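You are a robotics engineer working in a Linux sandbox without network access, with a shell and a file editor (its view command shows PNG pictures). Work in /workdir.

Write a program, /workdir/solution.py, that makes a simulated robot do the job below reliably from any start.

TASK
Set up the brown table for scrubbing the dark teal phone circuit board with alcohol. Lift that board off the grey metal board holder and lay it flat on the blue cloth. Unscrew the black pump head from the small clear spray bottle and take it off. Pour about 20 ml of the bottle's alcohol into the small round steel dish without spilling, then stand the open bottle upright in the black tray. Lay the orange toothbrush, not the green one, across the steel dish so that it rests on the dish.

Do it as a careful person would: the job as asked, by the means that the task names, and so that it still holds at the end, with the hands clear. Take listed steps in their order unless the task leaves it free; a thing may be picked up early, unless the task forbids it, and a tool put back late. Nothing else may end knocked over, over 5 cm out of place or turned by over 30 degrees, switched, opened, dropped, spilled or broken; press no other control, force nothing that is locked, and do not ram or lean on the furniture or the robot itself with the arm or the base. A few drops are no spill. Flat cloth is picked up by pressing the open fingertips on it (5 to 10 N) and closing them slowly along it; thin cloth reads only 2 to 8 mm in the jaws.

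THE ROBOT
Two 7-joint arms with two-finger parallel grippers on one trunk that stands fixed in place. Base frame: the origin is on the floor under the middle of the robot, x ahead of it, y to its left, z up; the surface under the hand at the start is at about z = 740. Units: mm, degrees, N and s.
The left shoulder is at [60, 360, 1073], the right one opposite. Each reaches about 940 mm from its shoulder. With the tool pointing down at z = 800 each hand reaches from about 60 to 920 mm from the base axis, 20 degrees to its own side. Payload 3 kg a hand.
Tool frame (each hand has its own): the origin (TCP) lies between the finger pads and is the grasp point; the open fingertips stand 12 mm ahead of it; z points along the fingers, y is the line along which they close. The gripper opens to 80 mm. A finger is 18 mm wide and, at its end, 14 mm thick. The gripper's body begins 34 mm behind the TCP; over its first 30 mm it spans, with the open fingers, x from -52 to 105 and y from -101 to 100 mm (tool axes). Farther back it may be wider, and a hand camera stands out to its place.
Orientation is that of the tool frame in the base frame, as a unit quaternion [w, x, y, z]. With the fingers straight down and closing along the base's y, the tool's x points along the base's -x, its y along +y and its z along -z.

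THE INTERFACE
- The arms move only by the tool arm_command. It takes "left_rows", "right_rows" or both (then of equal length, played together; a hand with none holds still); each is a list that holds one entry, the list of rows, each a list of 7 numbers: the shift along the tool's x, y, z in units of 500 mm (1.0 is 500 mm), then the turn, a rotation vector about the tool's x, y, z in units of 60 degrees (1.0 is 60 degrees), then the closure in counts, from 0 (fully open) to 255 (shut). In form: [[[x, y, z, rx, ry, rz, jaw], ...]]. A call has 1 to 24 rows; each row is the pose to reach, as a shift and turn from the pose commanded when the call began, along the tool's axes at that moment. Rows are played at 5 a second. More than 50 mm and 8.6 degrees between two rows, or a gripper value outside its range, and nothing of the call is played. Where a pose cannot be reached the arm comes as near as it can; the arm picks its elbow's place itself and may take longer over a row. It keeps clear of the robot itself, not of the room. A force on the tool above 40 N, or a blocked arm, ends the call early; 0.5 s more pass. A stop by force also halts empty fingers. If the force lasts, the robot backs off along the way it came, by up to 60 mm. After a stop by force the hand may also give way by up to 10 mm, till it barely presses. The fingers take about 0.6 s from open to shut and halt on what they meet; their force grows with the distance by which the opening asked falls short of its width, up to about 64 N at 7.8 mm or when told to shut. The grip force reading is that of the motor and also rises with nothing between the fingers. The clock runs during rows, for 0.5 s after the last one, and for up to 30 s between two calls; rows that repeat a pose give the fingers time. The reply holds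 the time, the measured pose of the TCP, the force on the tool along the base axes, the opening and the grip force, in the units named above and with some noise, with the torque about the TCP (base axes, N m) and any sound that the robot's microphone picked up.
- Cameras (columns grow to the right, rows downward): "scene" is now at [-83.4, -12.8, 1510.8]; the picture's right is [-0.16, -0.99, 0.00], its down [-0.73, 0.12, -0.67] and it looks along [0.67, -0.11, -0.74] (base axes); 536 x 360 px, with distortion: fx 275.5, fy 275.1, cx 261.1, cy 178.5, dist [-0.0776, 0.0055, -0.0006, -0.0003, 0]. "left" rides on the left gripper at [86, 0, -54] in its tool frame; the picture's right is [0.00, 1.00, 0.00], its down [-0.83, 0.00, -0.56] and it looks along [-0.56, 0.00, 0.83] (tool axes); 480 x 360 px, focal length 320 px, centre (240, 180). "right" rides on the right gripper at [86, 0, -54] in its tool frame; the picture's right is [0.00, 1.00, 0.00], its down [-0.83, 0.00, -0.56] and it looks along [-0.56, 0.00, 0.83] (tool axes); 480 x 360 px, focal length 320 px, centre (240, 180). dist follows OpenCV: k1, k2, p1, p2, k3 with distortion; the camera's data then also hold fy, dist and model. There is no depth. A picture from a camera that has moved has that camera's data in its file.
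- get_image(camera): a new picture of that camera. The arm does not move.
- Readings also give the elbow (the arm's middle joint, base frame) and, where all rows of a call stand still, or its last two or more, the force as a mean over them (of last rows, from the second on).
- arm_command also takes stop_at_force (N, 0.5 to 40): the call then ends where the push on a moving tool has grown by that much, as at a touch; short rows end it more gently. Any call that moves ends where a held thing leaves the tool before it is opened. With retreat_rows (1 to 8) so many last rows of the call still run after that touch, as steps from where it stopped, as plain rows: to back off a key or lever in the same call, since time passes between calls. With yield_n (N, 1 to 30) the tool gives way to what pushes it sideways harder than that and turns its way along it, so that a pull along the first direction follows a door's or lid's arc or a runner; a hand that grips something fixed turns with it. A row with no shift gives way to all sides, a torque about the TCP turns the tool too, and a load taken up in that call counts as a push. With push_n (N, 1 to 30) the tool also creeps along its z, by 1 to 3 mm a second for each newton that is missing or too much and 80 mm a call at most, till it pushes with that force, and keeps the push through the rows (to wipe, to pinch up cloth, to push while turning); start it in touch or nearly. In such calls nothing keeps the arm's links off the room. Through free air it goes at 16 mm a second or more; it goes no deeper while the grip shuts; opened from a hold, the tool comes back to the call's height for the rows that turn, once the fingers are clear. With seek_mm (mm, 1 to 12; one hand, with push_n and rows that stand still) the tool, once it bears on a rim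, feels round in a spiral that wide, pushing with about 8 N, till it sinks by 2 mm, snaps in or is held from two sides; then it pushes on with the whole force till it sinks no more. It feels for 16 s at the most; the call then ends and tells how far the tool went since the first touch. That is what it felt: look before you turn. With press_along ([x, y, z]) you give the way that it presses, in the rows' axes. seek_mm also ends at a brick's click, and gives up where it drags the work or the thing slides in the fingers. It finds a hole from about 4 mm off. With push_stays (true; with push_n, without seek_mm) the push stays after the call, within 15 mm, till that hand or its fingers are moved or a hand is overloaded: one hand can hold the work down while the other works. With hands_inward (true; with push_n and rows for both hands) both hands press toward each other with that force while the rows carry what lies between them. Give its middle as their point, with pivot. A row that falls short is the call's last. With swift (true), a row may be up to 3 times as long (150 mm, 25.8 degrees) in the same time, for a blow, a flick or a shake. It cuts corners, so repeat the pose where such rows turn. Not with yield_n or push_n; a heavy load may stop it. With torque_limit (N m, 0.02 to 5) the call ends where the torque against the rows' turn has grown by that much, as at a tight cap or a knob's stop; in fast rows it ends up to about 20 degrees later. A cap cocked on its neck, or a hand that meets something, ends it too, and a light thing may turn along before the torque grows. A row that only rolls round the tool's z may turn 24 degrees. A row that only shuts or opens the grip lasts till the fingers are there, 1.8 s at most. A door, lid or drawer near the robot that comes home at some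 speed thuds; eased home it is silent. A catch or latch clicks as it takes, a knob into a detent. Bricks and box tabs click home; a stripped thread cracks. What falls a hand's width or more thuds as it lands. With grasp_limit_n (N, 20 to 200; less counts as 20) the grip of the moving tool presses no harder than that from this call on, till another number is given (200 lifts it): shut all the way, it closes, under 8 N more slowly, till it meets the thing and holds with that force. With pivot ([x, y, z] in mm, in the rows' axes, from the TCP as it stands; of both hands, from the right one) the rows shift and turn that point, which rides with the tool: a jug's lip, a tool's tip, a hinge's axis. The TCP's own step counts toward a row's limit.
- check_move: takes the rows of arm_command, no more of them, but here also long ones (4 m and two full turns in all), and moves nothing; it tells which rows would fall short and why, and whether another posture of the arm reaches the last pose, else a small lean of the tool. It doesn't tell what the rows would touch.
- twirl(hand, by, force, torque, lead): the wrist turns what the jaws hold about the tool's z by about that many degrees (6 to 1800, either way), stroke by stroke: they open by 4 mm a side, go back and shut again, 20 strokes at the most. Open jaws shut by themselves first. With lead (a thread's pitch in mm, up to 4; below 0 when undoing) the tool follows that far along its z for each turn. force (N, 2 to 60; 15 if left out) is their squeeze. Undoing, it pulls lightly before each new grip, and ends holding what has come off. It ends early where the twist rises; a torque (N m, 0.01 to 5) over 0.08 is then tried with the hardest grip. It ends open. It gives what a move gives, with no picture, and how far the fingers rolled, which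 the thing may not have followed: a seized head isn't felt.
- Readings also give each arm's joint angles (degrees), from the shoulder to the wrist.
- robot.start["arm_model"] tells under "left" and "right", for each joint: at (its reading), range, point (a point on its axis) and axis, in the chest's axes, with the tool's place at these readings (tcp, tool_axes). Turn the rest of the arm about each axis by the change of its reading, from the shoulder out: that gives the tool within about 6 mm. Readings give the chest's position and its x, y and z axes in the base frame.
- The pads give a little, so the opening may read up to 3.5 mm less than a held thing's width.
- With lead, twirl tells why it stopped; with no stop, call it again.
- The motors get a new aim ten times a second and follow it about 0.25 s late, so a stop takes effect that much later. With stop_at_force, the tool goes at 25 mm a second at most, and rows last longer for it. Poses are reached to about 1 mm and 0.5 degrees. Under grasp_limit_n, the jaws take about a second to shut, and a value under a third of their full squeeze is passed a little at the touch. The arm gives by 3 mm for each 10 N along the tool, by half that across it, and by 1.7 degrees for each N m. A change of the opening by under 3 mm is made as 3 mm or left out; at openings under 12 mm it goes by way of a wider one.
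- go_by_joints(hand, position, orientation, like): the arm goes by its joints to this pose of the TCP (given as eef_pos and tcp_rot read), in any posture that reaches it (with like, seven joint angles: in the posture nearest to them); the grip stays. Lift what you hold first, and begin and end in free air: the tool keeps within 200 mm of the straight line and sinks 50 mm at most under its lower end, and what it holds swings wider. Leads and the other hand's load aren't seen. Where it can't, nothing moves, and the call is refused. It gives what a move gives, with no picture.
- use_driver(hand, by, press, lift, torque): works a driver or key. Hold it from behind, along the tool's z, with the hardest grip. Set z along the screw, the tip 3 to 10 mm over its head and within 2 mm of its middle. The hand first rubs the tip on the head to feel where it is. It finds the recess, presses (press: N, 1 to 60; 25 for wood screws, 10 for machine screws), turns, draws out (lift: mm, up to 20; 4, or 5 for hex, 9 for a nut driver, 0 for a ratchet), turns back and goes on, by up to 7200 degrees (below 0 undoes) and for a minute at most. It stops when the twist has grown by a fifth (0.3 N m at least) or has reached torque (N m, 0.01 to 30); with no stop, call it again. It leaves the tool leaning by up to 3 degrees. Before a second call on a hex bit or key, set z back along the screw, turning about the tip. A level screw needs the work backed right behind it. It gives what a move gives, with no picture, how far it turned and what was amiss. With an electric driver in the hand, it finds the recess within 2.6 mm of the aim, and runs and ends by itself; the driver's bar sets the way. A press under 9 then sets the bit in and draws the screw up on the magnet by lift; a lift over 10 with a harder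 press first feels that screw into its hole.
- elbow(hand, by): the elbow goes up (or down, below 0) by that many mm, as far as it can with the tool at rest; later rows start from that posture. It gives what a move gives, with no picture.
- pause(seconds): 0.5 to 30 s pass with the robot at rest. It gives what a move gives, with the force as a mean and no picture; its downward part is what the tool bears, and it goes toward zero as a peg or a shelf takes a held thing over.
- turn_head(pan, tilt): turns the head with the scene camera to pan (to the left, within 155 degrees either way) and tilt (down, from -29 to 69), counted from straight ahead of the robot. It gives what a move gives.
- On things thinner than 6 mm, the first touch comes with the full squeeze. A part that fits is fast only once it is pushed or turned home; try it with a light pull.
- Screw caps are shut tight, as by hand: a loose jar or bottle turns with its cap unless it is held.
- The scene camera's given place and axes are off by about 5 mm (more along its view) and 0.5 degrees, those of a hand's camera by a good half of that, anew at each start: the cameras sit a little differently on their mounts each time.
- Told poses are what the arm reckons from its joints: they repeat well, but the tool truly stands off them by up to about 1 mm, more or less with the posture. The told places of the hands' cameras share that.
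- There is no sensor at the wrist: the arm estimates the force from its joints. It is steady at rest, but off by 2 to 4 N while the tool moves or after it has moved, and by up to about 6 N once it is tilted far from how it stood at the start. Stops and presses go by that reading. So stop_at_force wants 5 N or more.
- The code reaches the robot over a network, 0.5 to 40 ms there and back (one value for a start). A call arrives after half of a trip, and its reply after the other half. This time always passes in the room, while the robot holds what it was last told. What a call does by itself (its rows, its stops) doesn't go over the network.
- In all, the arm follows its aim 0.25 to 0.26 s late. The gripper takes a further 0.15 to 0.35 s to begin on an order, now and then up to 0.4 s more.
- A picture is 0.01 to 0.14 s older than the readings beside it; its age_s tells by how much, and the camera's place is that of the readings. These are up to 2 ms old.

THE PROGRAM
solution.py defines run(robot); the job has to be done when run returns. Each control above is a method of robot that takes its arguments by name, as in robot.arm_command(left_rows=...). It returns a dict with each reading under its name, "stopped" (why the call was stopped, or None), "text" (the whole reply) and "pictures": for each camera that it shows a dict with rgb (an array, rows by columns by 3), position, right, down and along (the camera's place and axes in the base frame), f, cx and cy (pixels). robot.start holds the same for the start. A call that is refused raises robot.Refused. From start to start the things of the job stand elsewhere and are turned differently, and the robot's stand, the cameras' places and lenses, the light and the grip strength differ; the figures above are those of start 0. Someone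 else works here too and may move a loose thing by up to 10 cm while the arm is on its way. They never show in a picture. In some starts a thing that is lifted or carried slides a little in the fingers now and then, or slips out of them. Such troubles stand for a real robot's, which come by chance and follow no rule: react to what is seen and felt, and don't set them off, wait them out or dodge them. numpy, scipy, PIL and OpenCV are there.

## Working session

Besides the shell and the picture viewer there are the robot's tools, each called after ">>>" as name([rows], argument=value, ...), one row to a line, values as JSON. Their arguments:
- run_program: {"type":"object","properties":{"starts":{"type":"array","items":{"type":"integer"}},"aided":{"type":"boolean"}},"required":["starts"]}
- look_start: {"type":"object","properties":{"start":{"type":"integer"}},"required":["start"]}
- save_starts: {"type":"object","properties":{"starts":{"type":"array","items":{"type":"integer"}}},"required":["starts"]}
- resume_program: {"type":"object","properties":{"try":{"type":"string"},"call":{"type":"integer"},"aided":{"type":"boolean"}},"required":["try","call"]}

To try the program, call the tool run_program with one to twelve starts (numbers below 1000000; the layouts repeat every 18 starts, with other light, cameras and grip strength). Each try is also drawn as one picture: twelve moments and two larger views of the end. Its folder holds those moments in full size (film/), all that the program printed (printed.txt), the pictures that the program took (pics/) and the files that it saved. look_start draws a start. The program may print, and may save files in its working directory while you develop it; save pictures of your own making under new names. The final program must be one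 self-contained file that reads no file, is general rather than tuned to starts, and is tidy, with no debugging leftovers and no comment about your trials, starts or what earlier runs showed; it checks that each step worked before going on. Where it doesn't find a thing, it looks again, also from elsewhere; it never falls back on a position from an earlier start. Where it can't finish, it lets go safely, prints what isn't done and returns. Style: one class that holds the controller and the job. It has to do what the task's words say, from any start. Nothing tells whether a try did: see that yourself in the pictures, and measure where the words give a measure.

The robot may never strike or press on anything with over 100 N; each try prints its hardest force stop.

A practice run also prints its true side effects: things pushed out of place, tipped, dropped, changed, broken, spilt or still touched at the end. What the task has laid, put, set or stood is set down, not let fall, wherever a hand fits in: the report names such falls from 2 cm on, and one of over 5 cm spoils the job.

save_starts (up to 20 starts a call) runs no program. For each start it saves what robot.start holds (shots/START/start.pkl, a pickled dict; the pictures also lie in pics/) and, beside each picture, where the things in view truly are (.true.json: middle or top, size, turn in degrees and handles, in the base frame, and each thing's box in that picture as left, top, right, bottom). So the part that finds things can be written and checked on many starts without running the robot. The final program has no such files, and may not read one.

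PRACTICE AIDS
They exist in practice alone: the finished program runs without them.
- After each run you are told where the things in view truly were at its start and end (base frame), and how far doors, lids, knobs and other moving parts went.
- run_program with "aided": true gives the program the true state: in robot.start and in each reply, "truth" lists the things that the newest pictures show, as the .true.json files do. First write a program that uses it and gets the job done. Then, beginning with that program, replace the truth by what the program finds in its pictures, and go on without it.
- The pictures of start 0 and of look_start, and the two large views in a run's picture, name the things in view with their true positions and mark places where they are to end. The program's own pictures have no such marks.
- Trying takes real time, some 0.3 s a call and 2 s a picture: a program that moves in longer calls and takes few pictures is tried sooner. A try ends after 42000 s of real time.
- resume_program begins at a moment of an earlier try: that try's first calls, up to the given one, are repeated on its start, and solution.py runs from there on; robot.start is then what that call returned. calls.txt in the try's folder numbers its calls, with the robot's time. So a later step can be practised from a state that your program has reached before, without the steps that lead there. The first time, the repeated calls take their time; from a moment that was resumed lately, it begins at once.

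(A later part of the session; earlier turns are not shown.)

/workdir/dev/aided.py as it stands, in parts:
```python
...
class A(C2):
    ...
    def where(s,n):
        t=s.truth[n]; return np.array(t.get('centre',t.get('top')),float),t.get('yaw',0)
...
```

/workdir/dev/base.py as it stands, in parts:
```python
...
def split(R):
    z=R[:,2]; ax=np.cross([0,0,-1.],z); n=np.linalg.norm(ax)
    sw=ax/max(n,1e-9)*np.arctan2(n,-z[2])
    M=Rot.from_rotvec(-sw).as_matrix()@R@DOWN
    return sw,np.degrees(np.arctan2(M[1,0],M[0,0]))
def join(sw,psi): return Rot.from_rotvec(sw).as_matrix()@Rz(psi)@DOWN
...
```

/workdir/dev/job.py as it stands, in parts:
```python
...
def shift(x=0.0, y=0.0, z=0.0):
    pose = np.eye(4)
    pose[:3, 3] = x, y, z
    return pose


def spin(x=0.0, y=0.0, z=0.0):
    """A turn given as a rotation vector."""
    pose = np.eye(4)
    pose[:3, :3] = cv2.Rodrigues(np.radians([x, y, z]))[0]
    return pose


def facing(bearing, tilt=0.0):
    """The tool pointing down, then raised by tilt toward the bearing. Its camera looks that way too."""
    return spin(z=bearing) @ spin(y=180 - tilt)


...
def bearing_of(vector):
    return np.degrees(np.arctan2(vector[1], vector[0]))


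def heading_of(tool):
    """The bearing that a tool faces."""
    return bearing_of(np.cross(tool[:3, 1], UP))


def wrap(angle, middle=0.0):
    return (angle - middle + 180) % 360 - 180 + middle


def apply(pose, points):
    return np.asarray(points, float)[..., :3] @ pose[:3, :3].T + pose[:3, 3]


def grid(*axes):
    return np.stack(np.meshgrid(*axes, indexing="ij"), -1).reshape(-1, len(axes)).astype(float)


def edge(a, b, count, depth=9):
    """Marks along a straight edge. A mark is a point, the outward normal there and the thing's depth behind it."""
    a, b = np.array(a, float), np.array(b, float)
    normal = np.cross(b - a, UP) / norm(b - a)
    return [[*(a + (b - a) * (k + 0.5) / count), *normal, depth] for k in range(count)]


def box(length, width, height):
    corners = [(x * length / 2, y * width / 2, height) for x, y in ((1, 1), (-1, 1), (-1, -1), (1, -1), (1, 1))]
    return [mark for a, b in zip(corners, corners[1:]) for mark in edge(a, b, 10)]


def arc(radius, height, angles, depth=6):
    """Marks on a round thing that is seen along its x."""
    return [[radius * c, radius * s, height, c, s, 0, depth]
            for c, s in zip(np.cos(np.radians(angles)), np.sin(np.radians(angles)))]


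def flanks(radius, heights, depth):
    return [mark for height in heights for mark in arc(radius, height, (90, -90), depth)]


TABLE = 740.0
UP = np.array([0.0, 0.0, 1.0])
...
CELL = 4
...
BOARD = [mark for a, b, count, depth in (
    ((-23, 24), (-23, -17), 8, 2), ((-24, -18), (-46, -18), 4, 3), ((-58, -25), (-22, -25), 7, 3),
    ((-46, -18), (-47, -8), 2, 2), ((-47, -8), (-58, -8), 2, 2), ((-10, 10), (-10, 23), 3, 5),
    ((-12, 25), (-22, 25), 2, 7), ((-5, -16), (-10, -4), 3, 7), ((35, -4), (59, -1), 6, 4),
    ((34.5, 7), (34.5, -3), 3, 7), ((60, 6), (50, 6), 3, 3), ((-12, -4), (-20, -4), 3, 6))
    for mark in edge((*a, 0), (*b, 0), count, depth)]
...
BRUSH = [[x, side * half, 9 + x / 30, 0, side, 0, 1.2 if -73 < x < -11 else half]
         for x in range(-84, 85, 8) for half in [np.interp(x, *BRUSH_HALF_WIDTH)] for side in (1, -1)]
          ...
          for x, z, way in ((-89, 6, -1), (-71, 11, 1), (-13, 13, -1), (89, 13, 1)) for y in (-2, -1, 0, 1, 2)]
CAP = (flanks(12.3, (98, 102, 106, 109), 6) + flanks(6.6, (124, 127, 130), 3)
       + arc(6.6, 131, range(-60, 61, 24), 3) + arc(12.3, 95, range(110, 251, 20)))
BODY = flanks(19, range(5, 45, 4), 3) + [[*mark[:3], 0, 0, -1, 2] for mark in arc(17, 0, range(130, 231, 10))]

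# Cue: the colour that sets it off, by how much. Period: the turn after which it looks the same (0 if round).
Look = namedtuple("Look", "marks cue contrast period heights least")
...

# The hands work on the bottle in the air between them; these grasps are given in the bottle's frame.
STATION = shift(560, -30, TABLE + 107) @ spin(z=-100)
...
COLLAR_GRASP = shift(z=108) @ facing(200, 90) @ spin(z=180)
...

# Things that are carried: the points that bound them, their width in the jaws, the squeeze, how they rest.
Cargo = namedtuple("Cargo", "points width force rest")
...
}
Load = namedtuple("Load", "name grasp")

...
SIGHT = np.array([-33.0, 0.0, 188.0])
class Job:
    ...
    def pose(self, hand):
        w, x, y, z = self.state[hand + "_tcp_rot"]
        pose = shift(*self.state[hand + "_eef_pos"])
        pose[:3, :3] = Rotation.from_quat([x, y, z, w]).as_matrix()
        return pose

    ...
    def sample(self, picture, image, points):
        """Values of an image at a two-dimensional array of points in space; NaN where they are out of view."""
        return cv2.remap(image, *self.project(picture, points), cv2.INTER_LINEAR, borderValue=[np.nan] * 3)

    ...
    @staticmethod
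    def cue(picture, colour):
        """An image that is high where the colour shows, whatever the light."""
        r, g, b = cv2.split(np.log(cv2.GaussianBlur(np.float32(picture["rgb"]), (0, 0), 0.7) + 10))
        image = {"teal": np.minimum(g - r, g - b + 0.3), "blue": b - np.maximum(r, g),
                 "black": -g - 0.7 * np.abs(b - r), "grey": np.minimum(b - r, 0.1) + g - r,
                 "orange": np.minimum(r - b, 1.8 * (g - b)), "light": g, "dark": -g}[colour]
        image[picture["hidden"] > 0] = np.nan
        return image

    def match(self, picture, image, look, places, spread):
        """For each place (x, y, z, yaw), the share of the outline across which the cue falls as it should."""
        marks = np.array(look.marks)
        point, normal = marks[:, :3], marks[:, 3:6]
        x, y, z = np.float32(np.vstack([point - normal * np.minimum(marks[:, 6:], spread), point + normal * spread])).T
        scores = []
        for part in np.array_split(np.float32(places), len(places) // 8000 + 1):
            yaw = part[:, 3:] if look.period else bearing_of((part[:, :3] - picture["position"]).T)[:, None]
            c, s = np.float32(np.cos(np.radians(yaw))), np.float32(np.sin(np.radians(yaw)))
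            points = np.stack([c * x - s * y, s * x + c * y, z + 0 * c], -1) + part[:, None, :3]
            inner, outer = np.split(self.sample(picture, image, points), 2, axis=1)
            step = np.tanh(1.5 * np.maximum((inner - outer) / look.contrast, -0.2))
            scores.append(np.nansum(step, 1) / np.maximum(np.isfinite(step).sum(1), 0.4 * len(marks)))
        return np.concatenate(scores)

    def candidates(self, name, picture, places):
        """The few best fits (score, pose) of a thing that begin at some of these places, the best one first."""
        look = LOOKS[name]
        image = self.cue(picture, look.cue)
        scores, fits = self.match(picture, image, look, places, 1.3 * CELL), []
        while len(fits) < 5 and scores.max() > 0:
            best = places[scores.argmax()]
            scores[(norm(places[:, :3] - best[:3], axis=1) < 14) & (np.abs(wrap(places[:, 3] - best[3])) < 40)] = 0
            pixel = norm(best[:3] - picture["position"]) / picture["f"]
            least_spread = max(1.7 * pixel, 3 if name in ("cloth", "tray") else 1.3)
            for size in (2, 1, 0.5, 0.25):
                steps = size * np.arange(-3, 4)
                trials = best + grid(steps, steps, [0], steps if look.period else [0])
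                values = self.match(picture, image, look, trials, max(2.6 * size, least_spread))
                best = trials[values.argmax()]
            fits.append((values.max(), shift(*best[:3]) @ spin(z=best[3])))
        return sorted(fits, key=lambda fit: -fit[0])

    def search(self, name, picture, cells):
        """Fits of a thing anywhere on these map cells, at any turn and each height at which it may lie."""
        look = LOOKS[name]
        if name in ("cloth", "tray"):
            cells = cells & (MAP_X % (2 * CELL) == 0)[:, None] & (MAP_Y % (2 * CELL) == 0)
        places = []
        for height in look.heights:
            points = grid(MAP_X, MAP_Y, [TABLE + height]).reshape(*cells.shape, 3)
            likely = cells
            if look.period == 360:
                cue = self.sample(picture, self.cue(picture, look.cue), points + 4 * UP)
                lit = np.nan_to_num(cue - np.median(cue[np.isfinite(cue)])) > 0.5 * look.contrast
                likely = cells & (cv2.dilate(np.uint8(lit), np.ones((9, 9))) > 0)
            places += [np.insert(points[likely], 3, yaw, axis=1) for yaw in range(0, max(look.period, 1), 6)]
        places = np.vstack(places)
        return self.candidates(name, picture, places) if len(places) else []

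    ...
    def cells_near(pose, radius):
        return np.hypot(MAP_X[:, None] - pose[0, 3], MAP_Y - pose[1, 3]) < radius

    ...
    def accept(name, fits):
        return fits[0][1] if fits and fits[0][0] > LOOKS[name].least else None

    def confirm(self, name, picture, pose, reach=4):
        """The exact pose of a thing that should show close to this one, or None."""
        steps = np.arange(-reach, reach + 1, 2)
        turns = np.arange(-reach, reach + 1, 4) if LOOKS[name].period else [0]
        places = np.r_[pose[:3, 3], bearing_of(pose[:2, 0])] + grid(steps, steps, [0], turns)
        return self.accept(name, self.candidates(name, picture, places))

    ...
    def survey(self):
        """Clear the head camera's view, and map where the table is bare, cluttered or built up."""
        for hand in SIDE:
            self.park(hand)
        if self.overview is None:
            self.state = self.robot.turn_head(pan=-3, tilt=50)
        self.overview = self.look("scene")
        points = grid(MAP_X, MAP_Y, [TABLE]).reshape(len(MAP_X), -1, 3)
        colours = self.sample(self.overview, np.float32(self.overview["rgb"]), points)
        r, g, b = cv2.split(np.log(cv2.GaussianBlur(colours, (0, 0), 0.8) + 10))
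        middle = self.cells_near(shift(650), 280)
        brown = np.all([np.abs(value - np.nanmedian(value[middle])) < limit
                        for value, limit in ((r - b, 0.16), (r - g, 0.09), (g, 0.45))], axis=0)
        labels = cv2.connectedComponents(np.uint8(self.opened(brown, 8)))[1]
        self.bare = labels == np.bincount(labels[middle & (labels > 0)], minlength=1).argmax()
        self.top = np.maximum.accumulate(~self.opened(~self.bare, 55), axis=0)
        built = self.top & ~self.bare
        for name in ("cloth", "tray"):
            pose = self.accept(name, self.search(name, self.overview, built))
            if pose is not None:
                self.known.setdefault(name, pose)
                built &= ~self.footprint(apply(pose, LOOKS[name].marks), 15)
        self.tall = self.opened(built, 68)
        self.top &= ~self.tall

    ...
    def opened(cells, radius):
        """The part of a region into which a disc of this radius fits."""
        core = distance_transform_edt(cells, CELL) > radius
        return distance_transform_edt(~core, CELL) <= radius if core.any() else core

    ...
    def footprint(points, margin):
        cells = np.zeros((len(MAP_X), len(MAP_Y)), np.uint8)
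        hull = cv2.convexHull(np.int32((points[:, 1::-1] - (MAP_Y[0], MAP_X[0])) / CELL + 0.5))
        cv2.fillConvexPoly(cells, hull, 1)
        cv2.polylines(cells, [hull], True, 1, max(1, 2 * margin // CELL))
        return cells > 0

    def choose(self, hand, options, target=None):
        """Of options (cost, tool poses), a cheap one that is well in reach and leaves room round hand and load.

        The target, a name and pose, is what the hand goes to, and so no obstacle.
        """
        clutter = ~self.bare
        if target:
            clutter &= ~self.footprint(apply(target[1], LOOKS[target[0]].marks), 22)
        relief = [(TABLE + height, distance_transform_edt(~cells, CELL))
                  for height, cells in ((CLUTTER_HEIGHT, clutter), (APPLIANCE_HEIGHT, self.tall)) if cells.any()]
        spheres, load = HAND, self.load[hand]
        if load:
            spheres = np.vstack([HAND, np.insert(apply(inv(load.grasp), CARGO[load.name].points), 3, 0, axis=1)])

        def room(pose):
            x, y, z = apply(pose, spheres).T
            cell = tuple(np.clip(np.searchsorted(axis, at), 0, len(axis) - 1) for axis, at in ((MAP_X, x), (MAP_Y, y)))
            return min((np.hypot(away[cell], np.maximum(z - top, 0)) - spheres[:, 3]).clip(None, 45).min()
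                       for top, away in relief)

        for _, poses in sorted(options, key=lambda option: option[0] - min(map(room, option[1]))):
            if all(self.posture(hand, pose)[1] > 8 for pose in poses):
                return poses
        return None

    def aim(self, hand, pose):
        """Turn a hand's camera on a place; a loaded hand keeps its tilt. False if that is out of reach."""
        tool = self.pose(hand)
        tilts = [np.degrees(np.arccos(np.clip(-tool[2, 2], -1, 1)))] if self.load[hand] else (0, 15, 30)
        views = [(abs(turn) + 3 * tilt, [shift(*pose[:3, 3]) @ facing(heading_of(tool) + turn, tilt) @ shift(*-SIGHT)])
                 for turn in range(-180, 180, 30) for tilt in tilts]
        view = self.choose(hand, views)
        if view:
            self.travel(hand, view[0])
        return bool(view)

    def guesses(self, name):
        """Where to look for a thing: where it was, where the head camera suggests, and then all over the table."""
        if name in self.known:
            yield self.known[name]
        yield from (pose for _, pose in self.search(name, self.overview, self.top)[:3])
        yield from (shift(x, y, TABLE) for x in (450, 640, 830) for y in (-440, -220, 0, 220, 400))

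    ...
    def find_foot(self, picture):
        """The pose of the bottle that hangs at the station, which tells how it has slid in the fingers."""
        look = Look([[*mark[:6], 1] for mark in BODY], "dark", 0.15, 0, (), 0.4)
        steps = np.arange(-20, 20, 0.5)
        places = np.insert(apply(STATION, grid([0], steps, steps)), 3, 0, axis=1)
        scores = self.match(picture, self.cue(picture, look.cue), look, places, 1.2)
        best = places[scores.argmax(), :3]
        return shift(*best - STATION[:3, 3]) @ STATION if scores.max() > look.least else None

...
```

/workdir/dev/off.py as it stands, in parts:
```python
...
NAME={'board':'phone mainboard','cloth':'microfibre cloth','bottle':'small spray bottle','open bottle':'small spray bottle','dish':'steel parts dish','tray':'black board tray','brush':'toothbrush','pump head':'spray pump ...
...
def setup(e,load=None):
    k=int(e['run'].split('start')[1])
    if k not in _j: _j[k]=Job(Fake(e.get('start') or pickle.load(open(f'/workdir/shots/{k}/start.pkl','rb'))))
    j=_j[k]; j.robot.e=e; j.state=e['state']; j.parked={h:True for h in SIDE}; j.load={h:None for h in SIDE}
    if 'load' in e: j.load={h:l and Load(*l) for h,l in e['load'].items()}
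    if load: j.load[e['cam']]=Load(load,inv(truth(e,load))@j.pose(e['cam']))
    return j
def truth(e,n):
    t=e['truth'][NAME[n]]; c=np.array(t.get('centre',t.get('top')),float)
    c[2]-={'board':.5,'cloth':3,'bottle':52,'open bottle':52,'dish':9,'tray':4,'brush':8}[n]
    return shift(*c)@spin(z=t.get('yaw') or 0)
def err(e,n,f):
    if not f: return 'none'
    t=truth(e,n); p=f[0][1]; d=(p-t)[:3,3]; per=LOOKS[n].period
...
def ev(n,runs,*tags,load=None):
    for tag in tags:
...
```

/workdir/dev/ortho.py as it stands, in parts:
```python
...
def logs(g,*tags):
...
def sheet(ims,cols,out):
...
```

View /tmp/a.png

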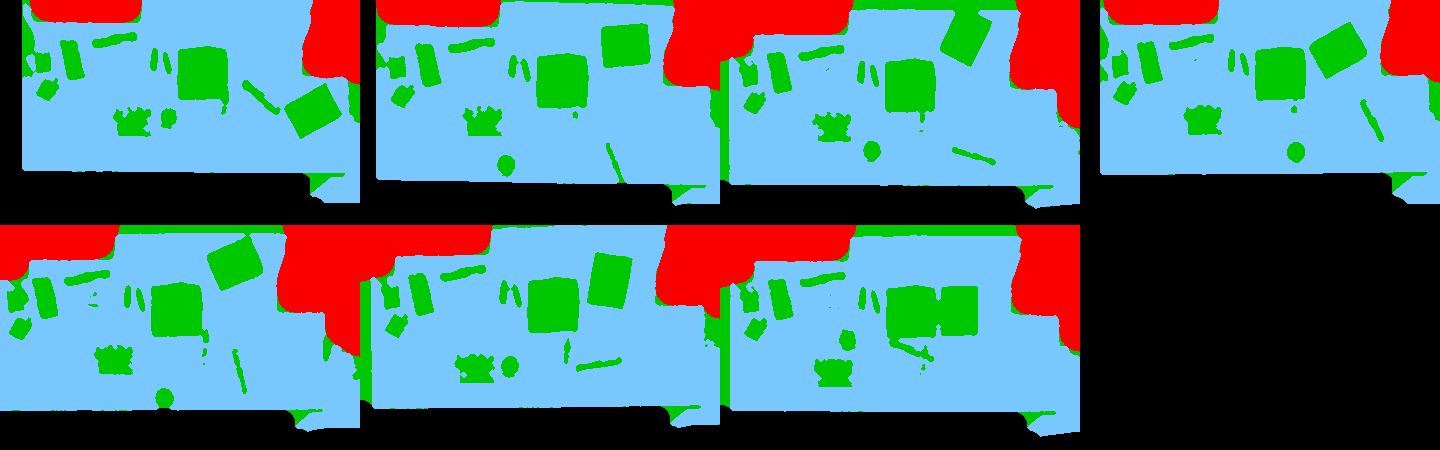

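```bash
cd /workdir/dev; python3 - <<'EOF'
s=open('job.py').read()
def rep(a,b,n=1):
    global s
    assert s.count(a)>=1,(a,s.count(a))
    if n==1: assert s.count(a)==1,(a,s.count(a))
    s=s.replace(a,b)
a=s.index("# Cue: the colour"); b=s.index("# The hands work on the bottle")
s=s[:a]+'''# A trait: across its marks, at least `spread` to either side, a colour cue falls by about `contrast`.
# A look: the traits (outline first), the turn after which it repeats (0 if round), its heights, the least score.
Trait = namedtuple("Trait", "marks cue contrast spread")
Look = namedtuple("Look", "traits period heights least")
LOOKS = {
    "board": Look([Trait(BOARD, "teal", 0.25, 1.3)], 360, (25.5, 5.5), 0.5),
    "cloth": Look([Trait(box(186, 186, 4), "blue", 0.7, 5)], 90, (0,), 0.5),
    "bottle": Look([Trait(CAP, "black", 0.6, 1.3)], 0, (0,), 0.8),
    "open bottle": Look([Trait(BODY, "light", 0.15, 1.3)], 0, (4,), 0.3),
    "dish": Look([Trait(arc(40, 19, range(0, 360, 8)), "grey", 0.2, 1.3),
                  Trait(arc(31, 8, range(0, 360, 20), 20), "pale", 0.4, 20)], 0, (0,), 0.55),
    "tray": Look([Trait(box(150, 190, 10), "black", 0.5, 3)], 180, (0,), 0.7),
    "brush": Look([Trait(BRUSH, "orange", 0.4, 1.3), Trait(LABEL, "pale", 0.4, 6)], 360, (0,), 0.6),
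}

'''+s[b:]
rep('''CAP = (flanks''','''LABEL = edge((-20, 6, 12), (-66, 6, 11), 8) + edge((-66, -6, 11), (-20, -6, 12), 8)
CAP = (flanks''')
rep('''"light": g, "dark": -g}[colour]''','''"pale": np.minimum(g, b), "light": g, "dark": -g}[colour]''')
a=s.index("    def match(self"); b=s.index("    def search(self")
s=s[:a]+'''    def match(self, picture, trait, places, spread, turned):
        """For each place (x, y, z, yaw), the share of a trait that shows. Unless turned, it faces the camera."""
        image, marks, spread = self.cue(picture, trait.cue), np.array(trait.marks), max(spread, trait.spread)
        point, normal = marks[:, :3], marks[:, 3:6]
        x, y, z = np.float32(np.vstack([point - normal * np.minimum(marks[:, 6:], spread), point + normal * spread])).T
        scores = []
        for part in np.array_split(np.float32(places), len(places) // 8000 + 1):
            yaw = part[:, 3:] if turned else bearing_of((part[:, :3] - picture["position"]).T)[:, None]
            c, s = np.float32(np.cos(np.radians(yaw))), np.float32(np.sin(np.radians(yaw)))
            points = np.stack([c * x - s * y, s * x + c * y, z + 0 * c], -1) + part[:, None, :3]
            inner, outer = np.split(self.sample(picture, image, points), 2, axis=1)
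            step = np.tanh(1.5 * np.maximum((inner - outer) / trait.contrast, -0.2))
            scores.append(np.nansum(step, 1) / np.maximum(np.isfinite(step).sum(1), 0.4 * len(marks)))
        return np.concatenate(scores).clip(0)

    def candidates(self, name, picture, places):
        """The few best fits (score, pose) of a thing that begin at some of these places, the best one first."""
        look = LOOKS[name]

        def score(trials, spread):
            shares = [self.match(picture, trait, trials, spread, look.period > 0) for trait in look.traits]
            return np.prod(shares, axis=0) ** (1 / len(shares))

        scores, fits = score(places, 1.3 * CELL), []
        while len(fits) < 5 and scores.max() > 0:
            best = places[scores.argmax()]
            scores[(norm(places[:, :3] - best[:3], axis=1) < 14) & (np.abs(wrap(places[:, 3] - best[3])) < 40)] = 0
            pixel = norm(best[:3] - picture["position"]) / picture["f"]
            for size in (1.6, 0.8, 0.4):
                steps = size * np.arange(-3, 4)
                trials = best + grid(steps, steps, [0], steps if look.period else [0])
                values = score(trials, max(2.6 * size, 1.7 * pixel))
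                best = trials[values.argmax()]
            fits.append((values.max(), shift(*best[:3]) @ spin(z=best[3])))
        return sorted(fits, key=lambda fit: -fit[0])

'''+s[b:]
rep('''                cue = self.sample(picture, self.cue(picture, look.cue), points + 4 * UP)
                lit = np.nan_to_num(cue - np.median(cue[np.isfinite(cue)])) > 0.5 * look.contrast
''','''                image = self.cue(picture, outline.cue)
                lit = self.sample(picture, image, points + 4 * UP) > np.nanmedian(image) + 0.5 * outline.contrast
''')
rep('''        look = LOOKS[name]
        if name in ("cloth", "tray"):
''','''        look, outline = LOOKS[name], LOOKS[name].traits[0]
        if outline.spread >= 3:
''')
a=s.index("    def cue("); b=s.index("    def match(self")
s=s[:a]+'''    def cue(picture, colour):
        """An image that is high where the colour shows, whatever the light."""
        if colour not in picture:
            r, g, b = cv2.split(np.log(cv2.GaussianBlur(np.float32(picture["rgb"]), (0, 0), 0.7) + 10))
            image = {"teal": np.minimum(g - r, g - b + 0.3), "blue": b - np.maximum(r, g),
                     "black": -g - 0.7 * np.abs(b - r), "grey": np.minimum(b - r, 0.1) + g - r,
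                     "orange": np.minimum(r - b, 1.8 * (g - b)), "pale": np.minimum(r, b), "dark": -g}[colour]
            picture[colour] = np.where(picture["hidden"] > 0, np.float32("nan"), image)
        return picture[colour]

'''+s[b:]
rep('Trait(BODY, "light"','Trait(BODY, "pale"')
rep('''            pose = self.accept(name, self.search(name, self.overview, built))
            if pose is not None:
                self.known.setdefault(name, pose)
                built &= ~self.footprint(apply(pose, LOOKS[name].marks), 15)
        self.tall = self.opened(built, 68)
''','''            for _, pose in self.search(name, self.overview, built)[:1]:
                built &= ~self.footprint(apply(pose, LOOKS[name].traits[0].marks), 15)
        self.tall = built & (distance_transform_edt(~self.opened(built, 68), CELL) < 30)
''')
rep("LOOKS[target[0]].marks","LOOKS[target[0]].traits[0].marks")
rep('''        look = Look([[*mark[:6], 1] for mark in BODY], "dark", 0.15, 0, (), 0.4)
''','''        trait = Trait([[*mark[:6], 1] for mark in BODY], "dark", 0.15, 1.2)
''')
rep("self.match(picture, self.cue(picture, look.cue), look, places, 1.2)","self.match(picture, trait, places, 0, False)")
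rep("scores.max() > look.least else","scores.max() > 0.4 else")
open('job.py','w').write(s)
EOF
cat >> off.py <<'EOF'
def neg(n,runs,skip=()):
    out=[]
    for f in sorted(sum([glob.glob(f'/workdir/runs/{x}/log.pkl') for x in runs.split(',')],[])):
        for e in pickle.load(open(f,'rb')):
            e['run']=f.split('/')[-2]
            if e['cam']=='scene' or NAME[n] not in e['truth']: continue
            j=setup(e); T=j.pose(e['cam'])
            if not 870<T[2,3]<1010 or T[2,2]>-.75: continue
            p=j.look(e['cam']); c=np.array(p['position'])+np.array(p['along'])*(p['position'][2]-TABLE)/-p['along'][2]
            cells=j.cells_near(shift(*c),150)&~j.cells_near(truth(e,n),dict(cloth=230,tray=220,brush=190,board=130).get(n,90))
            if cells.any():
                ft=j.search(n,p,cells)
                if ft: out.append((round(float(ft[0][0]),2),e['run'][-1]+e['tag']))
    print('NEG',n,len(out),sorted(out)[::-1][:6])
EOF
cat > t2.py <<'EOF'
exec(open('/workdir/dev/off.py').read())
for e in logs('012_start1,013_start*','survey'):
    j=setup(e); t0=time.time(); j.survey(); out=[f'{time.time()-t0:.1f}s']
    for n in ('board','dish','brush'):
        t0=time.time(); out.append(n+' '+err(e,n,j.search(n,j.overview,j.top))+f'{time.time()-t0:.0f}s')
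    print(' | '.join(out))
R='013_start*'
ev('board',R,'board_done'); ev('cloth',R,'cloth_far',load='board')
ev('dish',R,'dish_left',load='bottle'); ev('dish',R,'pour','brushdish_far','brushdish_near','brush_done')
ev('open bottle',R,'tray_done'); ev('brush',R,'brush_far','brush_near','brush_pre'); ev('brush','013_start[26]','brush_done')
for n in ('board','cloth','bottle','dish','tray','brush'): neg(n,R)
EOF
python3 t2.py
```

```text
0.5s | board 15,5,z-20,a-1(0.48/0.46)1s | dish -4,3(0.89/0.67)0s | brush -10,5,a2(0.56/0.44)11s
0.4s | board 32,15,z-20,a-1(0.53/0.53)1s | dish 8,8(0.92/0.77)0s | brush 2,2,a2(0.65/0.49)11s
0.6s | board 12,6,z-20,a-1(0.53/0.51)1s | dish -5,2(0.93/0.80)0s | brush -5,2,a2(0.62/0.47)10s
0.4s | board 8,14,z-20,a-0(0.58/0.56)1s | dish -7,9(0.89/0.74)0s | brush -5,8,a1(0.64/0.49)3s
0.6s | board 12,11,z-20,a-1(0.52/0.51)1s | dish -8,5(0.93/0.74)0s | brush -2,3,a1(0.66/0.48)10s
0.5s | board 23,-4,z-20,a0(0.57/0.56)1s | dish 9,-9(0.92/0.00)0s | brush 12,-15,a1(0.59/0.47)12s
0.6s | board 5,3,z-20,a-1(0.70/0.69)2s | dish -7,-4(0.87/0.79)0s | brush -9,-2,a4(0.52/0.47)10s
board board_done -0,1,a0(0.67/0.44) 0,-1,a0(0.73/0.55) 1,-0,a1(0.68/0.46) -0,-1,a1(0.56/0.43) 1,1,a0(0.71/0.49) -2,-0,a0(0.60/0.46) 0.4s
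cloth cloth_far 5,-2,a1(0.91/0.49) 4,-4,a2(0.90/0.48) 6,-4,a2(0.90/0.56) 4,-4,a1(0.91/0.60) 5,-3,a2(0.89/0.45) 3,-4,a2(0.90/0.47) 0.1s
dish dish_left 0,1(0.89/0.00) 0,1(0.94/0.52) 1,-0(0.94/0.00) -0,1(0.93/0.42) 3,0(0.92/0.56) 0,2(0.92/0.50) 0.0s
dish pour 8,8(0.92/0.00) -4,2(0.93/0.00) -8,8(0.90/0.00) -11,4(0.93/0.00) 10,-8(0.92/0.72) -8,-3(0.88/0.00) 0.0s
dish brushdish_far -0,-2(0.66/0.49) -1,0(0.83/0.00) 0,-1(0.70/0.00) -1,-1(0.77/0.00) -22,152(0.50/0.45) 2,-0(0.72/0.48) 0.0s
dish brushdish_near 136,56(0.54/0.52) -1,-1(0.91/0.00) 1,0(0.69/0.33) 0,1(0.72/0.40) -2,-1(0.67/0.49) 1,-1(0.55/0.45) 0.0s
dish brush_done 135,58(0.53/0.47) -1,0(0.84/0.52) 0,-1(0.67/0.00) -1,-1(0.78/0.00) -0,-1(0.60/0.40) 1,-1(0.72/0.00) 0.0s
open bottle tray_done 50,6(0.57/0.54) -64,89(0.72/0.54) 18,-40(0.59/0.54) 30,-34(0.59/0.52) 118,-34(0.57/0.52) 122,14(0.65/0.62) 0.0s
brush brush_far -1,-1,a-0(0.89/0.59) -0,1,a1(0.82/0.56) 0,-1,a0(0.87/0.58) -1,1,a1(0.86/0.58) 1,2,a-1(0.80/0.60) 1,1,a-0(0.81/0.55) 0.2s
brush brush_near 1,-0,a-0(0.96/0.66) -1,1,a-0(0.99/0.66) 0,-1,a-0(0.96/0.64) 1,1,a-0(0.95/0.61) -1,2,a0(0.98/0.91) 2,3,a0(0.96/0.88) 0.2s
brush brush_pre 1,0,a-0(0.93/0.78) -29,-71,a3(0.44/0.42) -70,-35,a4(0.62/0.60) -80,-17,a-178(0.40/0.26) -1,1,a0(0.97/0.81) -2,2,a4(0.78/0.58) 0.2s
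brush brush_done 7,11,z-13,a1(0.79/0.66) 6,6,z-13,a0(0.86/0.74) 0.3s
NEG board 79 [(0.54, '7brushdish_far'), (0.54, '7brush_done'), (0.48, '5brush_held'), (0.47, '4board_held'), (0.46, '4cloth_far'), (0.45, '5cloth_far')]
NEG cloth 95 [(0.57, '6brushdish_far'), (0.52, '6brush_done'), (0.51, '6brush_held'), (0.49, '3brush_held'), (0.49, '2brushdish_far'), (0.49, '2brush_held')]
NEG bottle 107 [(0.88, '3brush_held'), (0.85, '4neck_held'), (0.76, '7board_far'), (0.7, '6brush_far'), (0.7, '2neck_held'), (0.7, '2bottle_far')]
NEG dish 107 [(0.74, '3brushdish_far'), (0.7, '6twirled'), (0.67, '7bottle_near'), (0.67, '6cap_loose'), (0.67, '3twirled'), (0.66, '3cap_loose')]
NEG tray 107 [(0.64, '7cap_loose'), (0.64, '6brushdish_far'), (0.63, '2cap_loose'), (0.62, '6brush_done'), (0.62, '5brush_done'), (0.62, '3cap_loose')]
NEG brush 73 [(0.56, '3brush_done'), (0.51, '7cloth_far'), (0.5, '2bottle_held'), (0.49, '7tray_far'), (0.47, '3bottle_near'), (0.47, '2bottle_far')]
```

```bash
cd /workdir/dev; python3 - <<'EOF'
exec(open('/workdir/dev/off.py').read())
ims=[];a=[];b=[];c=[]
for e in list(logs('013_start*','brushdish_far'))+list(logs('013_start[246]','dish_left')):
    j=setup(e); p=j.look(e['cam']); T=truth(e,'dish'); az=bearing_of(T[:3,3]-p['position'])
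    P=apply(shift(*T[:3,3])@spin(z=az),grid(np.arange(60,-60,-.62),np.arange(60,-60,-.62),[19])); n=int(np.sqrt(len(P))); P=P.reshape(n,n,3)
    a.append(np.nan_to_num(j.sample(p,np.float32(p['rgb']),P))*1.3)
    for L,cue,g in((b,'grey',350),(c,'pale',150)):
        v=j.sample(p,j.cue(p,cue),P); L.append(np.nan_to_num((v-np.nanmedian(v[:15]))*g+100))
sheet(a+b+c,9,'/tmp/a.png')
EOF
```

```text
(no output)
```

View /tmp/a.png

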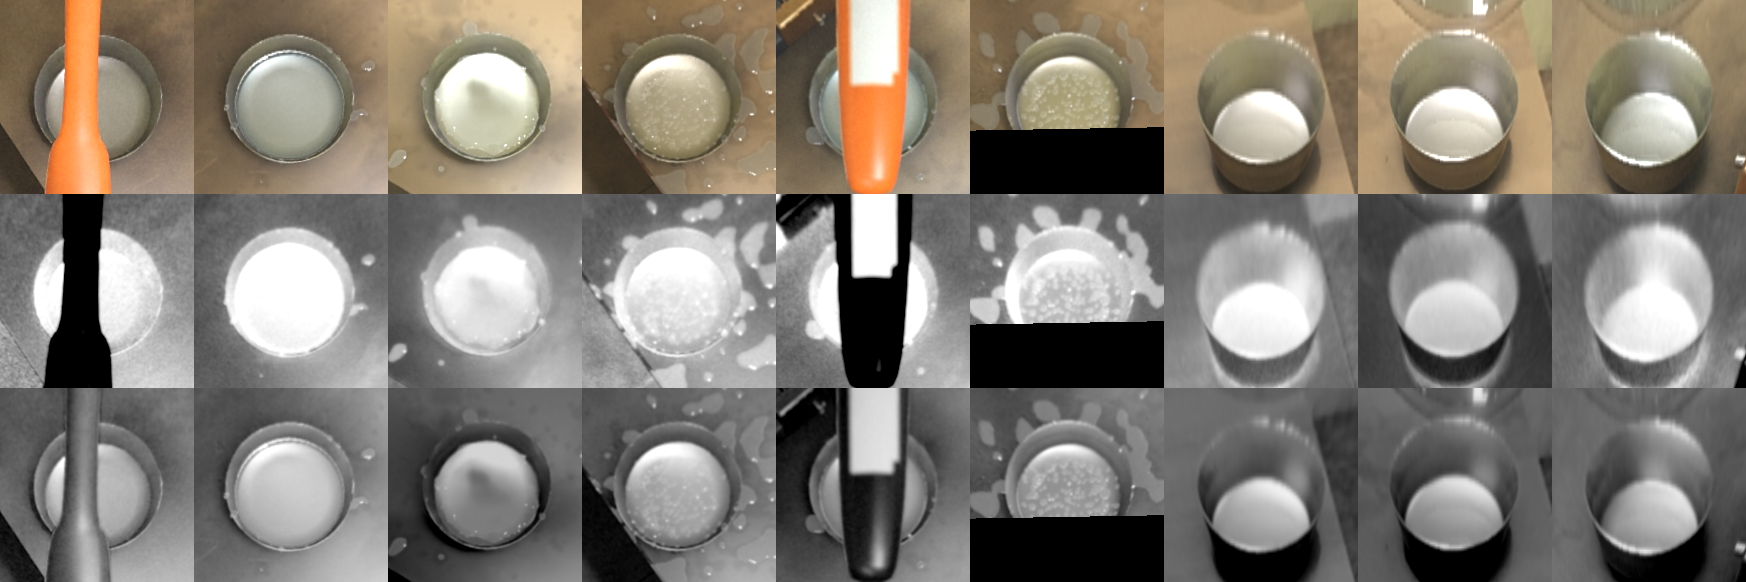

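```bash
cd /workdir/dev; cat > rep.py <<'EOF'
s=open('/workdir/dev/job.py').read()
def rep(a,b,n=1):
    global s
    assert s.count(a)>=1,(a,s.count(a))
    if n==1: assert s.count(a)==1,(a,s.count(a))
    s=s.replace(a,b)
def between(a,b,new):
    global s
    i=s.index(a); k=s.index(b,i); s=s[:i]+new+s[k:]
def save(): open('/workdir/dev/job.py','w').write(s)
EOF
python3 - <<'EOF'
exec(open('/workdir/dev/rep.py').read())
rep('''    def match(self, picture, trait, places, spread, turned):
        """For each place (x, y, z, yaw), the share of a trait that shows. Unless turned, it faces the camera."""''','''    def match(self, picture, trait, places, spread=0.0, turned=False, in_view=0.75):
        """For each place (x, y, z, yaw), how well a trait shows there, from 0 to 1.

        Unless it is turned by the yaw, it faces the camera. It scores less if under `in_view` of it can be seen.
        """''')
rep("0.4 * len(marks)","in_view * len(marks)")
rep("def candidates(self, name, picture, places):","def candidates(self, name, picture, places, in_view):")
rep("spread, look.period > 0) for","spread, look.period > 0, in_view) for")
rep("self.candidates(name, picture, places) if len","self.candidates(name, picture, places, 0.75) if len")
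rep("self.accept(name, self.candidates(name, picture, places))","self.accept(name, self.candidates(name, picture, places, 0.35))")
rep("self.match(picture, trait, places, 0, False)","self.match(picture, trait, places)")
rep('"grey", 0.2, 1.3)','"grey", 0.14, 1.8)')
rep('20), "pale", 0.4, 20)], 0, (0,), 0.55)','20), "pale", 0.3, 20)], 0, (0,), 0.6)')
rep('Trait(BODY, "pale"','Trait(BODY, "light"')
rep('"dark": -g}[colour]','"light": g, "dark": -g}[colour]')
rep('''                     "orange": np.minimum(r - b, 1.8 * (g - b)), "pale": np.minimum(r, b), "light"''','''                     "orange": np.minimum(r - b, 1.8 * (g - b)), "pale": np.minimum(r, b),
                     "light"''')
rep('''        views = [(abs(turn) + 3 * tilt, [shift(*pose[:3, 3]) @ facing(heading_of(tool) + turn, tilt) @ shift(*-SIGHT)])
''','''        sight = shift(*-SIGHT) @ shift(y=CARGO[self.load[hand].name].aside if self.load[hand] else 0)
        views = [(abs(turn) + 3 * tilt, [shift(*pose[:3, 3]) @ facing(heading_of(tool) + turn, tilt) @ sight])
''')
between("# Things that are carried:","Load = named",'''# Things that are carried: points that bound them, their width in the jaws, the squeeze, their pose when they rest
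# on the table, and how far aside the camera has to look to see past them.
Cargo = namedtuple("Cargo", "points width force rest aside")
CARGO = {
    "board": Cargo(grid((-59, 0, 59), (-25, 25), [0]), 49.5, 20, shift(z=4), 0),
    "bottle": Cargo(np.vstack([arc(19, z, range(0, 360, 30)) for z in (0, 40, 80, 104)]), 37, 40, shift(z=-2), 0),
    "pump head": Cargo(grid((-12, 12), (-12, 12), range(10, 140, 25)), 24, 30,
                       shift(z=13.5) @ facing(0) @ inv(COLLAR_GRASP), 0),
    "brush": Cargo(grid(range(-90, 91, 30), (-7, 7), (2, 15)), 12.3, 25, shift(), 100),
}
''')
rep("yield from (pose for _, pose in self.search(name, self.overview, self.top)[:3])","cells = self.top & ~self.opened(self.bare, 24)\n        yield from (pose for _, pose in self.search(name, self.overview, cells)[:3])")
rep("> np.nanmedian(image) + 0.5 * outline.contrast\n","> np.nanmedian(image) + 0.5 * outline.contrast\n")
save()
EOF
cat >> off.py <<'EOF'
def conf(n,runs,*tags,load=None,off=(0,0)):
    for tag in tags:
        out=[]
        for e in logs(runs,tag):
            held=load and norm(truth(e,load)[:3,3]-e['state'][e['cam']+'_eef_pos'])<90 and e['state'][e['cam']+'_finger_gap']>4
            j=setup(e,load if held else None); p=j.look(e['cam']); j.accept=lambda n,f:f
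            out.append(err(e,n,j.confirm(n,p,shift(*off)@truth(e,n)))); del j.accept
        print('conf',n,tag,off,' '.join(out))
EOF
cat > t2.py <<'EOF'
exec(open('/workdir/dev/off.py').read())
for e in logs('012_start1,013_start*','survey'):
    j=setup(e); t0=time.time(); j.survey(); out=[f'{time.time()-t0:.1f}s']
    for n in ('board','bottle','dish','tray','brush'):
        t0=time.time(); out.append(n+' '+err(e,n,j.search(n,j.overview,j.top& ~j.opened(j.bare, 24)))+f'{time.time()-t0:.0f}s')
    print(' | '.join(out))
R='013_start*'
ev('dish',R,'dish_left',load='bottle'); ev('dish',R,'brush_done'); conf('dish',R,'brushdish_near',load='brush'); conf('dish',R,'pour'); conf('dish',R,'pour',off=(40,30))
ev('cloth',R,'cloth_far',load='board');ev('tray',R,'tray_far',load='bottle'); conf('tray',R,'tray_near',load='bottle');conf('tray',R,'tray_near',load='bottle',off=(0,50))
for o in ((0,0),(0,30),(0,-30),(-30,0),(30,0)): conf('open bottle',R,'tray_done',off=o)
for n in ('board','cloth','bottle','dish','tray','brush'): neg(n,R)
EOF
python3 t2.py
```

```text
0.5s | board 15,5,z-20,a-1(0.48/0.46)0s | bottle 81,-559(0.54/0.52)0s | dish -4,3(0.96/0.00)0s | tray -7,7,a-1(0.87/0.43)0s | brush -10,5,a2(0.56/0.44)1s
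0.4s | board 32,15,z-20,a-1(0.53/0.53)0s | bottle 361,-256(0.56/0.53)0s | dish 8,9(0.97/0.85)0s | tray 6,-1,a-0(0.70/0.47)0s | brush 2,2,a2(0.65/0.49)1s
0.6s | board 12,6,z-20,a-1(0.53/0.51)0s | bottle -9,1(0.95/0.67)0s | dish -5,2(0.98/0.87)0s | tray -10,3,a0(0.69/0.45)0s | brush -5,2,a2(0.62/0.47)1s
0.4s | board 8,14,z-20,a-0(0.58/0.56)0s | bottle 358,-243(0.61/0.49)0s | dish -8,9(0.96/0.82)0s | tray -8,10,a1(0.80/0.45)0s | brush -5,8,a1(0.64/0.49)1s
0.5s | board 12,11,z-20,a-1(0.52/0.51)0s | bottle -4,3(0.91/0.66)0s | dish -8,5(0.98/0.82)0s | tray -3,4,a0(0.79/0.50)0s | brush -2,3,a1(0.66/0.48)1s
0.5s | board 23,-4,z-20,a0(0.57/0.56)0s | bottle 200,758(0.69/0.61)0s | dish 9,-10(0.98/0.80)0s | tray 6,-13,a0(0.64/0.60)0s | brush 12,-15,a1(0.59/0.47)1s
0.6s | board 5,3,z-20,a-1(0.70/0.69)1s | bottle 184,762(0.63/0.63)0s | dish -6,-3(0.95/0.87)0s | tray -12,-4,a1(0.83/0.48)0s | brush -9,-2,a4(0.52/0.47)1s
dish dish_left 0,1(0.97/0.00) -1,3(0.95/0.30) 2,-1(0.88/0.00) -0,1(0.88/0.38) 3,1(0.94/0.48) 1,3(0.90/0.57) 0.0s
dish brush_done 135,58(0.60/0.49) -1,1(0.91/0.00) -0,-2(0.78/0.00) -1,-1(0.82/0.00) -2,1(0.72/0.47) 0,-0(0.68/0.58) 0.0s
conf dish brushdish_near (0, 0) 4,-4(0.30/0.00) -1,1(0.95/0.00) 1,1(0.80/0.00) 0,1(0.81/0.00) none 1,0(0.63/0.00)
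conf dish pour (0, 0) 8,9(0.97/0.00) -4,2(0.98/0.00) -8,9(0.96/0.00) -9,4(0.97/0.00) 10,-8(0.97/0.00) -7,-3(0.95/0.00)
conf dish pour (40, 30) 28,18(0.73/0.00) 28,18(0.37/0.00) 30,20(0.23/0.00) 28,18(0.38/0.00) 28,18(0.66/0.00) none
cloth cloth_far 3,-2,a0(0.68/0.37) 4,-4,a2(0.69/0.41) 5,-4,a0(0.57/0.36) 3,-3,a-1(0.68/0.43) 4,-2,a1(0.63/0.34) 2,-4,a1(0.72/0.41) 0.1s
tray tray_far -1,-2,a0(0.59/0.39) 3,0,a-2(0.56/0.37) 3,-1,a1(0.53/0.37) 3,1,a-0(0.63/0.44) 1,-1,a0(0.43/0.36) 5,1,a-0(0.46/0.35) 0.1s
conf tray tray_near (0, 0) 7,0,a0(0.93/0.00) 3,2,a-0(0.93/0.00) 6,-0,a1(0.98/0.00) 5,2,a0(0.98/0.00) 4,-0,a-0(0.98/0.00) 5,0,a0(0.98/0.00)
conf tray tray_near (0, 50) -1,46,a0(0.36/0.00) 1,45,a2(0.12/0.00) 6,60,a-6(0.09/0.00) -7,38,a8(0.34/0.00) -8,42,a-0(0.13/0.00) 5,38,a7(0.17/0.00)
conf open bottle tray_done (0, 0) -2,0(0.75/0.00) -1,2(0.79/0.00) 7,-6(0.42/0.00) -1,0(0.78/0.00) -1,-0(0.68/0.00) 4,-4(0.46/0.00)
conf open bottle tray_done (0, 30) 9,39(0.43/0.00) -4,38(0.35/0.00) 10,38(0.55/0.00) 8,41(0.51/0.00) 11,21(0.27/0.00) -4,37(0.50/0.00)
conf open bottle tray_done (0, -30) -1,-36(0.38/0.00) -6,-34(0.27/0.00) 12,-38(0.52/0.00) -0,-36(0.27/0.00) -1,-20(0.17/0.00) 12,-37(0.45/0.00)
conf open bottle tray_done (-30, 0) -34,1(0.37/0.00) -33,-10(0.26/0.00) -34,1(0.25/0.00) -29,-2(0.32/0.00) -23,-1(0.28/0.00) -32,4(0.27/0.00)
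conf open bottle tray_done (30, 0) 32,3(0.62/0.00) 39,5(0.66/0.00) 32,2(0.56/0.00) 32,-8(0.31/0.00) 29,4(0.51/0.00) 34,6(0.48/0.00)
NEG board 79 [(0.54, '7brushdish_far'), (0.54, '7brush_done'), (0.39, '6bottle_held'), (0.38, '6brushdish_far'), (0.38, '3cloth_far'), (0.37, '5cloth_far')]
NEG cloth 95 [(0.4, '5tray_done'), (0.39, '6brushdish_far'), (0.39, '2tray_done'), (0.38, '2brushdish_far'), (0.36, '4tray_done'), (0.36, '2brush_held')]
NEG bottle 107 [(0.54, '3brush_done'), (0.53, '6tray_far'), (0.51, '4neck_pre'), (0.51, '2neck_near'), (0.5, '6brushdish_far'), (0.49, '6neck_pre')]
NEG dish 107 [(0.79, '6twirled'), (0.76, '6cap_loose'), (0.76, '3twirled'), (0.75, '3cap_loose'), (0.69, '4neck_held'), (0.68, '7bottle_held')]
NEG tray 107 [(0.53, '4board_held'), (0.53, '3board_held'), (0.51, '2cap_loose'), (0.5, '5cap_loose'), (0.49, '2twirled'), (0.48, '5twirled')]
NEG brush 73 [(0.51, '7cloth_far'), (0.49, '7tray_far'), (0.47, '2bottle_far'), (0.46, '6board_far'), (0.46, '4bottle_far'), (0.46, '4board_far')]
```

```bash
cd /workdir/dev; cat > t3.py <<'EOF'
exec(open('/workdir/dev/off.py').read())
E=list(logs('013_start*','tray_done')); P=[]
for e in E:
    j=setup(e); p=j.look('right'); T=truth(e,'open bottle'); P.append((j,p,shift(*T[:3,3])@spin(z=bearing_of(T[:3,3]-p['position']))))
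r=lambda p:np.log(cv2.GaussianBlur(np.float32(p['rgb']),(0,0),1.2)+10)
for j,p,T in P:
    L=r(p); p['red']=L[...,0]; p['g2']=L[...,1]
for cue in ('red','g2'):
  for hs,rad in ((range(0,40,3),18.5),(range(0,76,4),18.5),(range(20,76,4),18.5)):
    for con,sp in((.1,1.5),(.1,2.5)):
        tr=Trait(flanks(rad,hs,3),cue,con,sp); o=[]
        for offs in([0],[-75,-60,60,75]):
            o.append(' '.join('%.2f'%max(j.match(p,tr,np.insert(apply(T,grid([0],np.arange(-4,4.1,1)+d,[0])),3,0,axis=1)).max() for d in offs) for j,p,T in P))
        print(cue,hs,con,sp,'|',' | '.join(o))
sheet([np.uint8(np.clip(p['rgb']*1.6,0,255))[20:300,140:340] for j,p,T in P],6,'/tmp/a.png')
EOF
python3 t3.py
```

```text
red range(0, 40, 3) 0.1 1.5 | 0.48 0.73 0.52 0.57 0.61 0.34 | 0.29 0.20 0.20 0.28 0.10 0.13
red range(0, 40, 3) 0.1 2.5 | 0.50 0.73 0.42 0.54 0.58 0.33 | 0.35 0.26 0.22 0.34 0.14 0.14
red range(0, 76, 4) 0.1 1.5 | 0.41 0.48 0.35 0.45 0.44 0.35 | 0.27 0.19 0.22 0.15 0.13 0.17
red range(0, 76, 4) 0.1 2.5 | 0.48 0.48 0.34 0.53 0.44 0.41 | 0.28 0.25 0.25 0.19 0.17 0.17
red range(20, 76, 4) 0.1 1.5 | 0.46 0.54 0.41 0.56 0.48 0.46 | 0.26 0.20 0.17 0.18 0.14 0.21
red range(20, 76, 4) 0.1 2.5 | 0.54 0.61 0.39 0.64 0.48 0.43 | 0.27 0.25 0.21 0.21 0.23 0.21
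g2 range(0, 40, 3) 0.1 1.5 | 0.43 0.74 0.44 0.55 0.56 0.33 | 0.29 0.19 0.21 0.29 0.09 0.12
g2 range(0, 40, 3) 0.1 2.5 | 0.43 0.74 0.41 0.56 0.58 0.36 | 0.33 0.25 0.22 0.34 0.13 0.13
g2 range(0, 76, 4) 0.1 1.5 | 0.39 0.43 0.30 0.42 0.44 0.33 | 0.27 0.19 0.23 0.16 0.13 0.18
g2 range(0, 76, 4) 0.1 2.5 | 0.43 0.48 0.35 0.47 0.43 0.36 | 0.28 0.25 0.27 0.19 0.18 0.19
g2 range(20, 76, 4) 0.1 1.5 | 0.48 0.55 0.40 0.55 0.46 0.42 | 0.26 0.20 0.18 0.17 0.15 0.23
g2 range(20, 76, 4) 0.1 2.5 | 0.49 0.60 0.42 0.59 0.47 0.44 | 0.30 0.25 0.23 0.20 0.22 0.24
```

View /tmp/a.png

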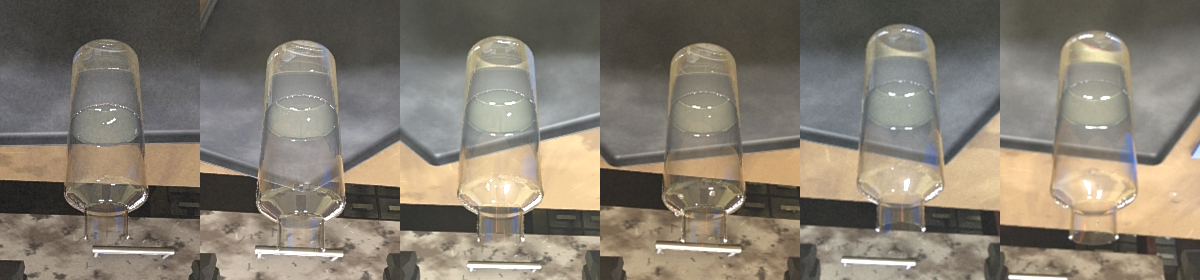

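```bash
cd /workdir/dev; cat > t3.py <<'EOF'
exec(open('/workdir/dev/off.py').read())
E=list(logs('013_start*','tray_done')); P=[]
for e in E:
    j=setup(e); p=j.look('right'); T=truth(e,'open bottle'); P.append((j,p,shift(*T[:3,3])@spin(z=bearing_of(T[:3,3]-p['position']))))
r=lambda p:np.log(cv2.GaussianBlur(np.float32(p['rgb']),(0,0),.7)+10)
for j,p,T in P:
    L=r(p); p['warm']=L[...,0]-L[...,2]; p['w2']=1.3*L[...,0]-L[...,2]
for cue in ('warm','w2'):
  for M in (flanks(19,range(3,40,3),3),flanks(19,range(3,40,3),3)+arc(19,2,range(100,261,10),3),BODY):
    for con,sp in((.1,1.5),(.15,2)):
        tr=Trait(M,cue,con,sp); o=[]
        for offs in([0],[-75,-60,-25,25,60,75]):
            o.append(' '.join('%.2f'%max(j.match(p,tr,np.insert(apply(T,grid(np.arange(-6,6.1),np.arange(-6,6.1,1)+d,[0])),3,0,axis=1)).max() for d in offs) for j,p,T in P))
        print(cue,len(M),con,sp,'|',' | '.join(o))
EOF
python3 t3.py
```

```text
warm 26 0.1 1.5 | 0.96 0.95 0.75 0.99 0.98 0.99 | 0.18 0.14 0.11 0.10 0.22 0.26
warm 26 0.15 2 | 0.87 0.89 0.65 0.95 0.93 0.96 | 0.17 0.14 0.08 0.10 0.21 0.25
warm 43 0.1 1.5 | 0.81 0.76 0.65 0.92 0.76 0.76 | 0.16 0.15 0.12 0.14 0.14 0.13
warm 43 0.15 2 | 0.78 0.61 0.58 0.80 0.67 0.65 | 0.16 0.11 0.10 0.12 0.12 0.12
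warm 31 0.1 1.5 | 0.87 0.75 0.55 0.86 0.69 0.65 | 0.15 0.13 0.11 0.11 0.13 0.15
warm 31 0.15 2 | 0.77 0.61 0.50 0.75 0.60 0.57 | 0.12 0.11 0.08 0.10 0.13 0.14
w2 26 0.1 1.5 | 0.98 1.00 0.73 1.00 0.99 0.98 | 0.19 0.19 0.19 0.23 0.23 0.21
w2 26 0.15 2 | 0.91 0.98 0.69 0.98 0.94 0.94 | 0.14 0.20 0.16 0.21 0.23 0.20
w2 43 0.1 1.5 | 0.87 0.84 0.72 0.94 0.83 0.76 | 0.16 0.16 0.12 0.16 0.14 0.18
w2 43 0.15 2 | 0.83 0.78 0.70 0.86 0.76 0.67 | 0.13 0.17 0.11 0.13 0.12 0.15
w2 31 0.1 1.5 | 0.90 0.83 0.68 0.90 0.83 0.70 | 0.19 0.17 0.14 0.19 0.16 0.21
w2 31 0.15 2 | 0.81 0.73 0.66 0.80 0.71 0.60 | 0.13 0.15 0.12 0.16 0.15 0.18
```

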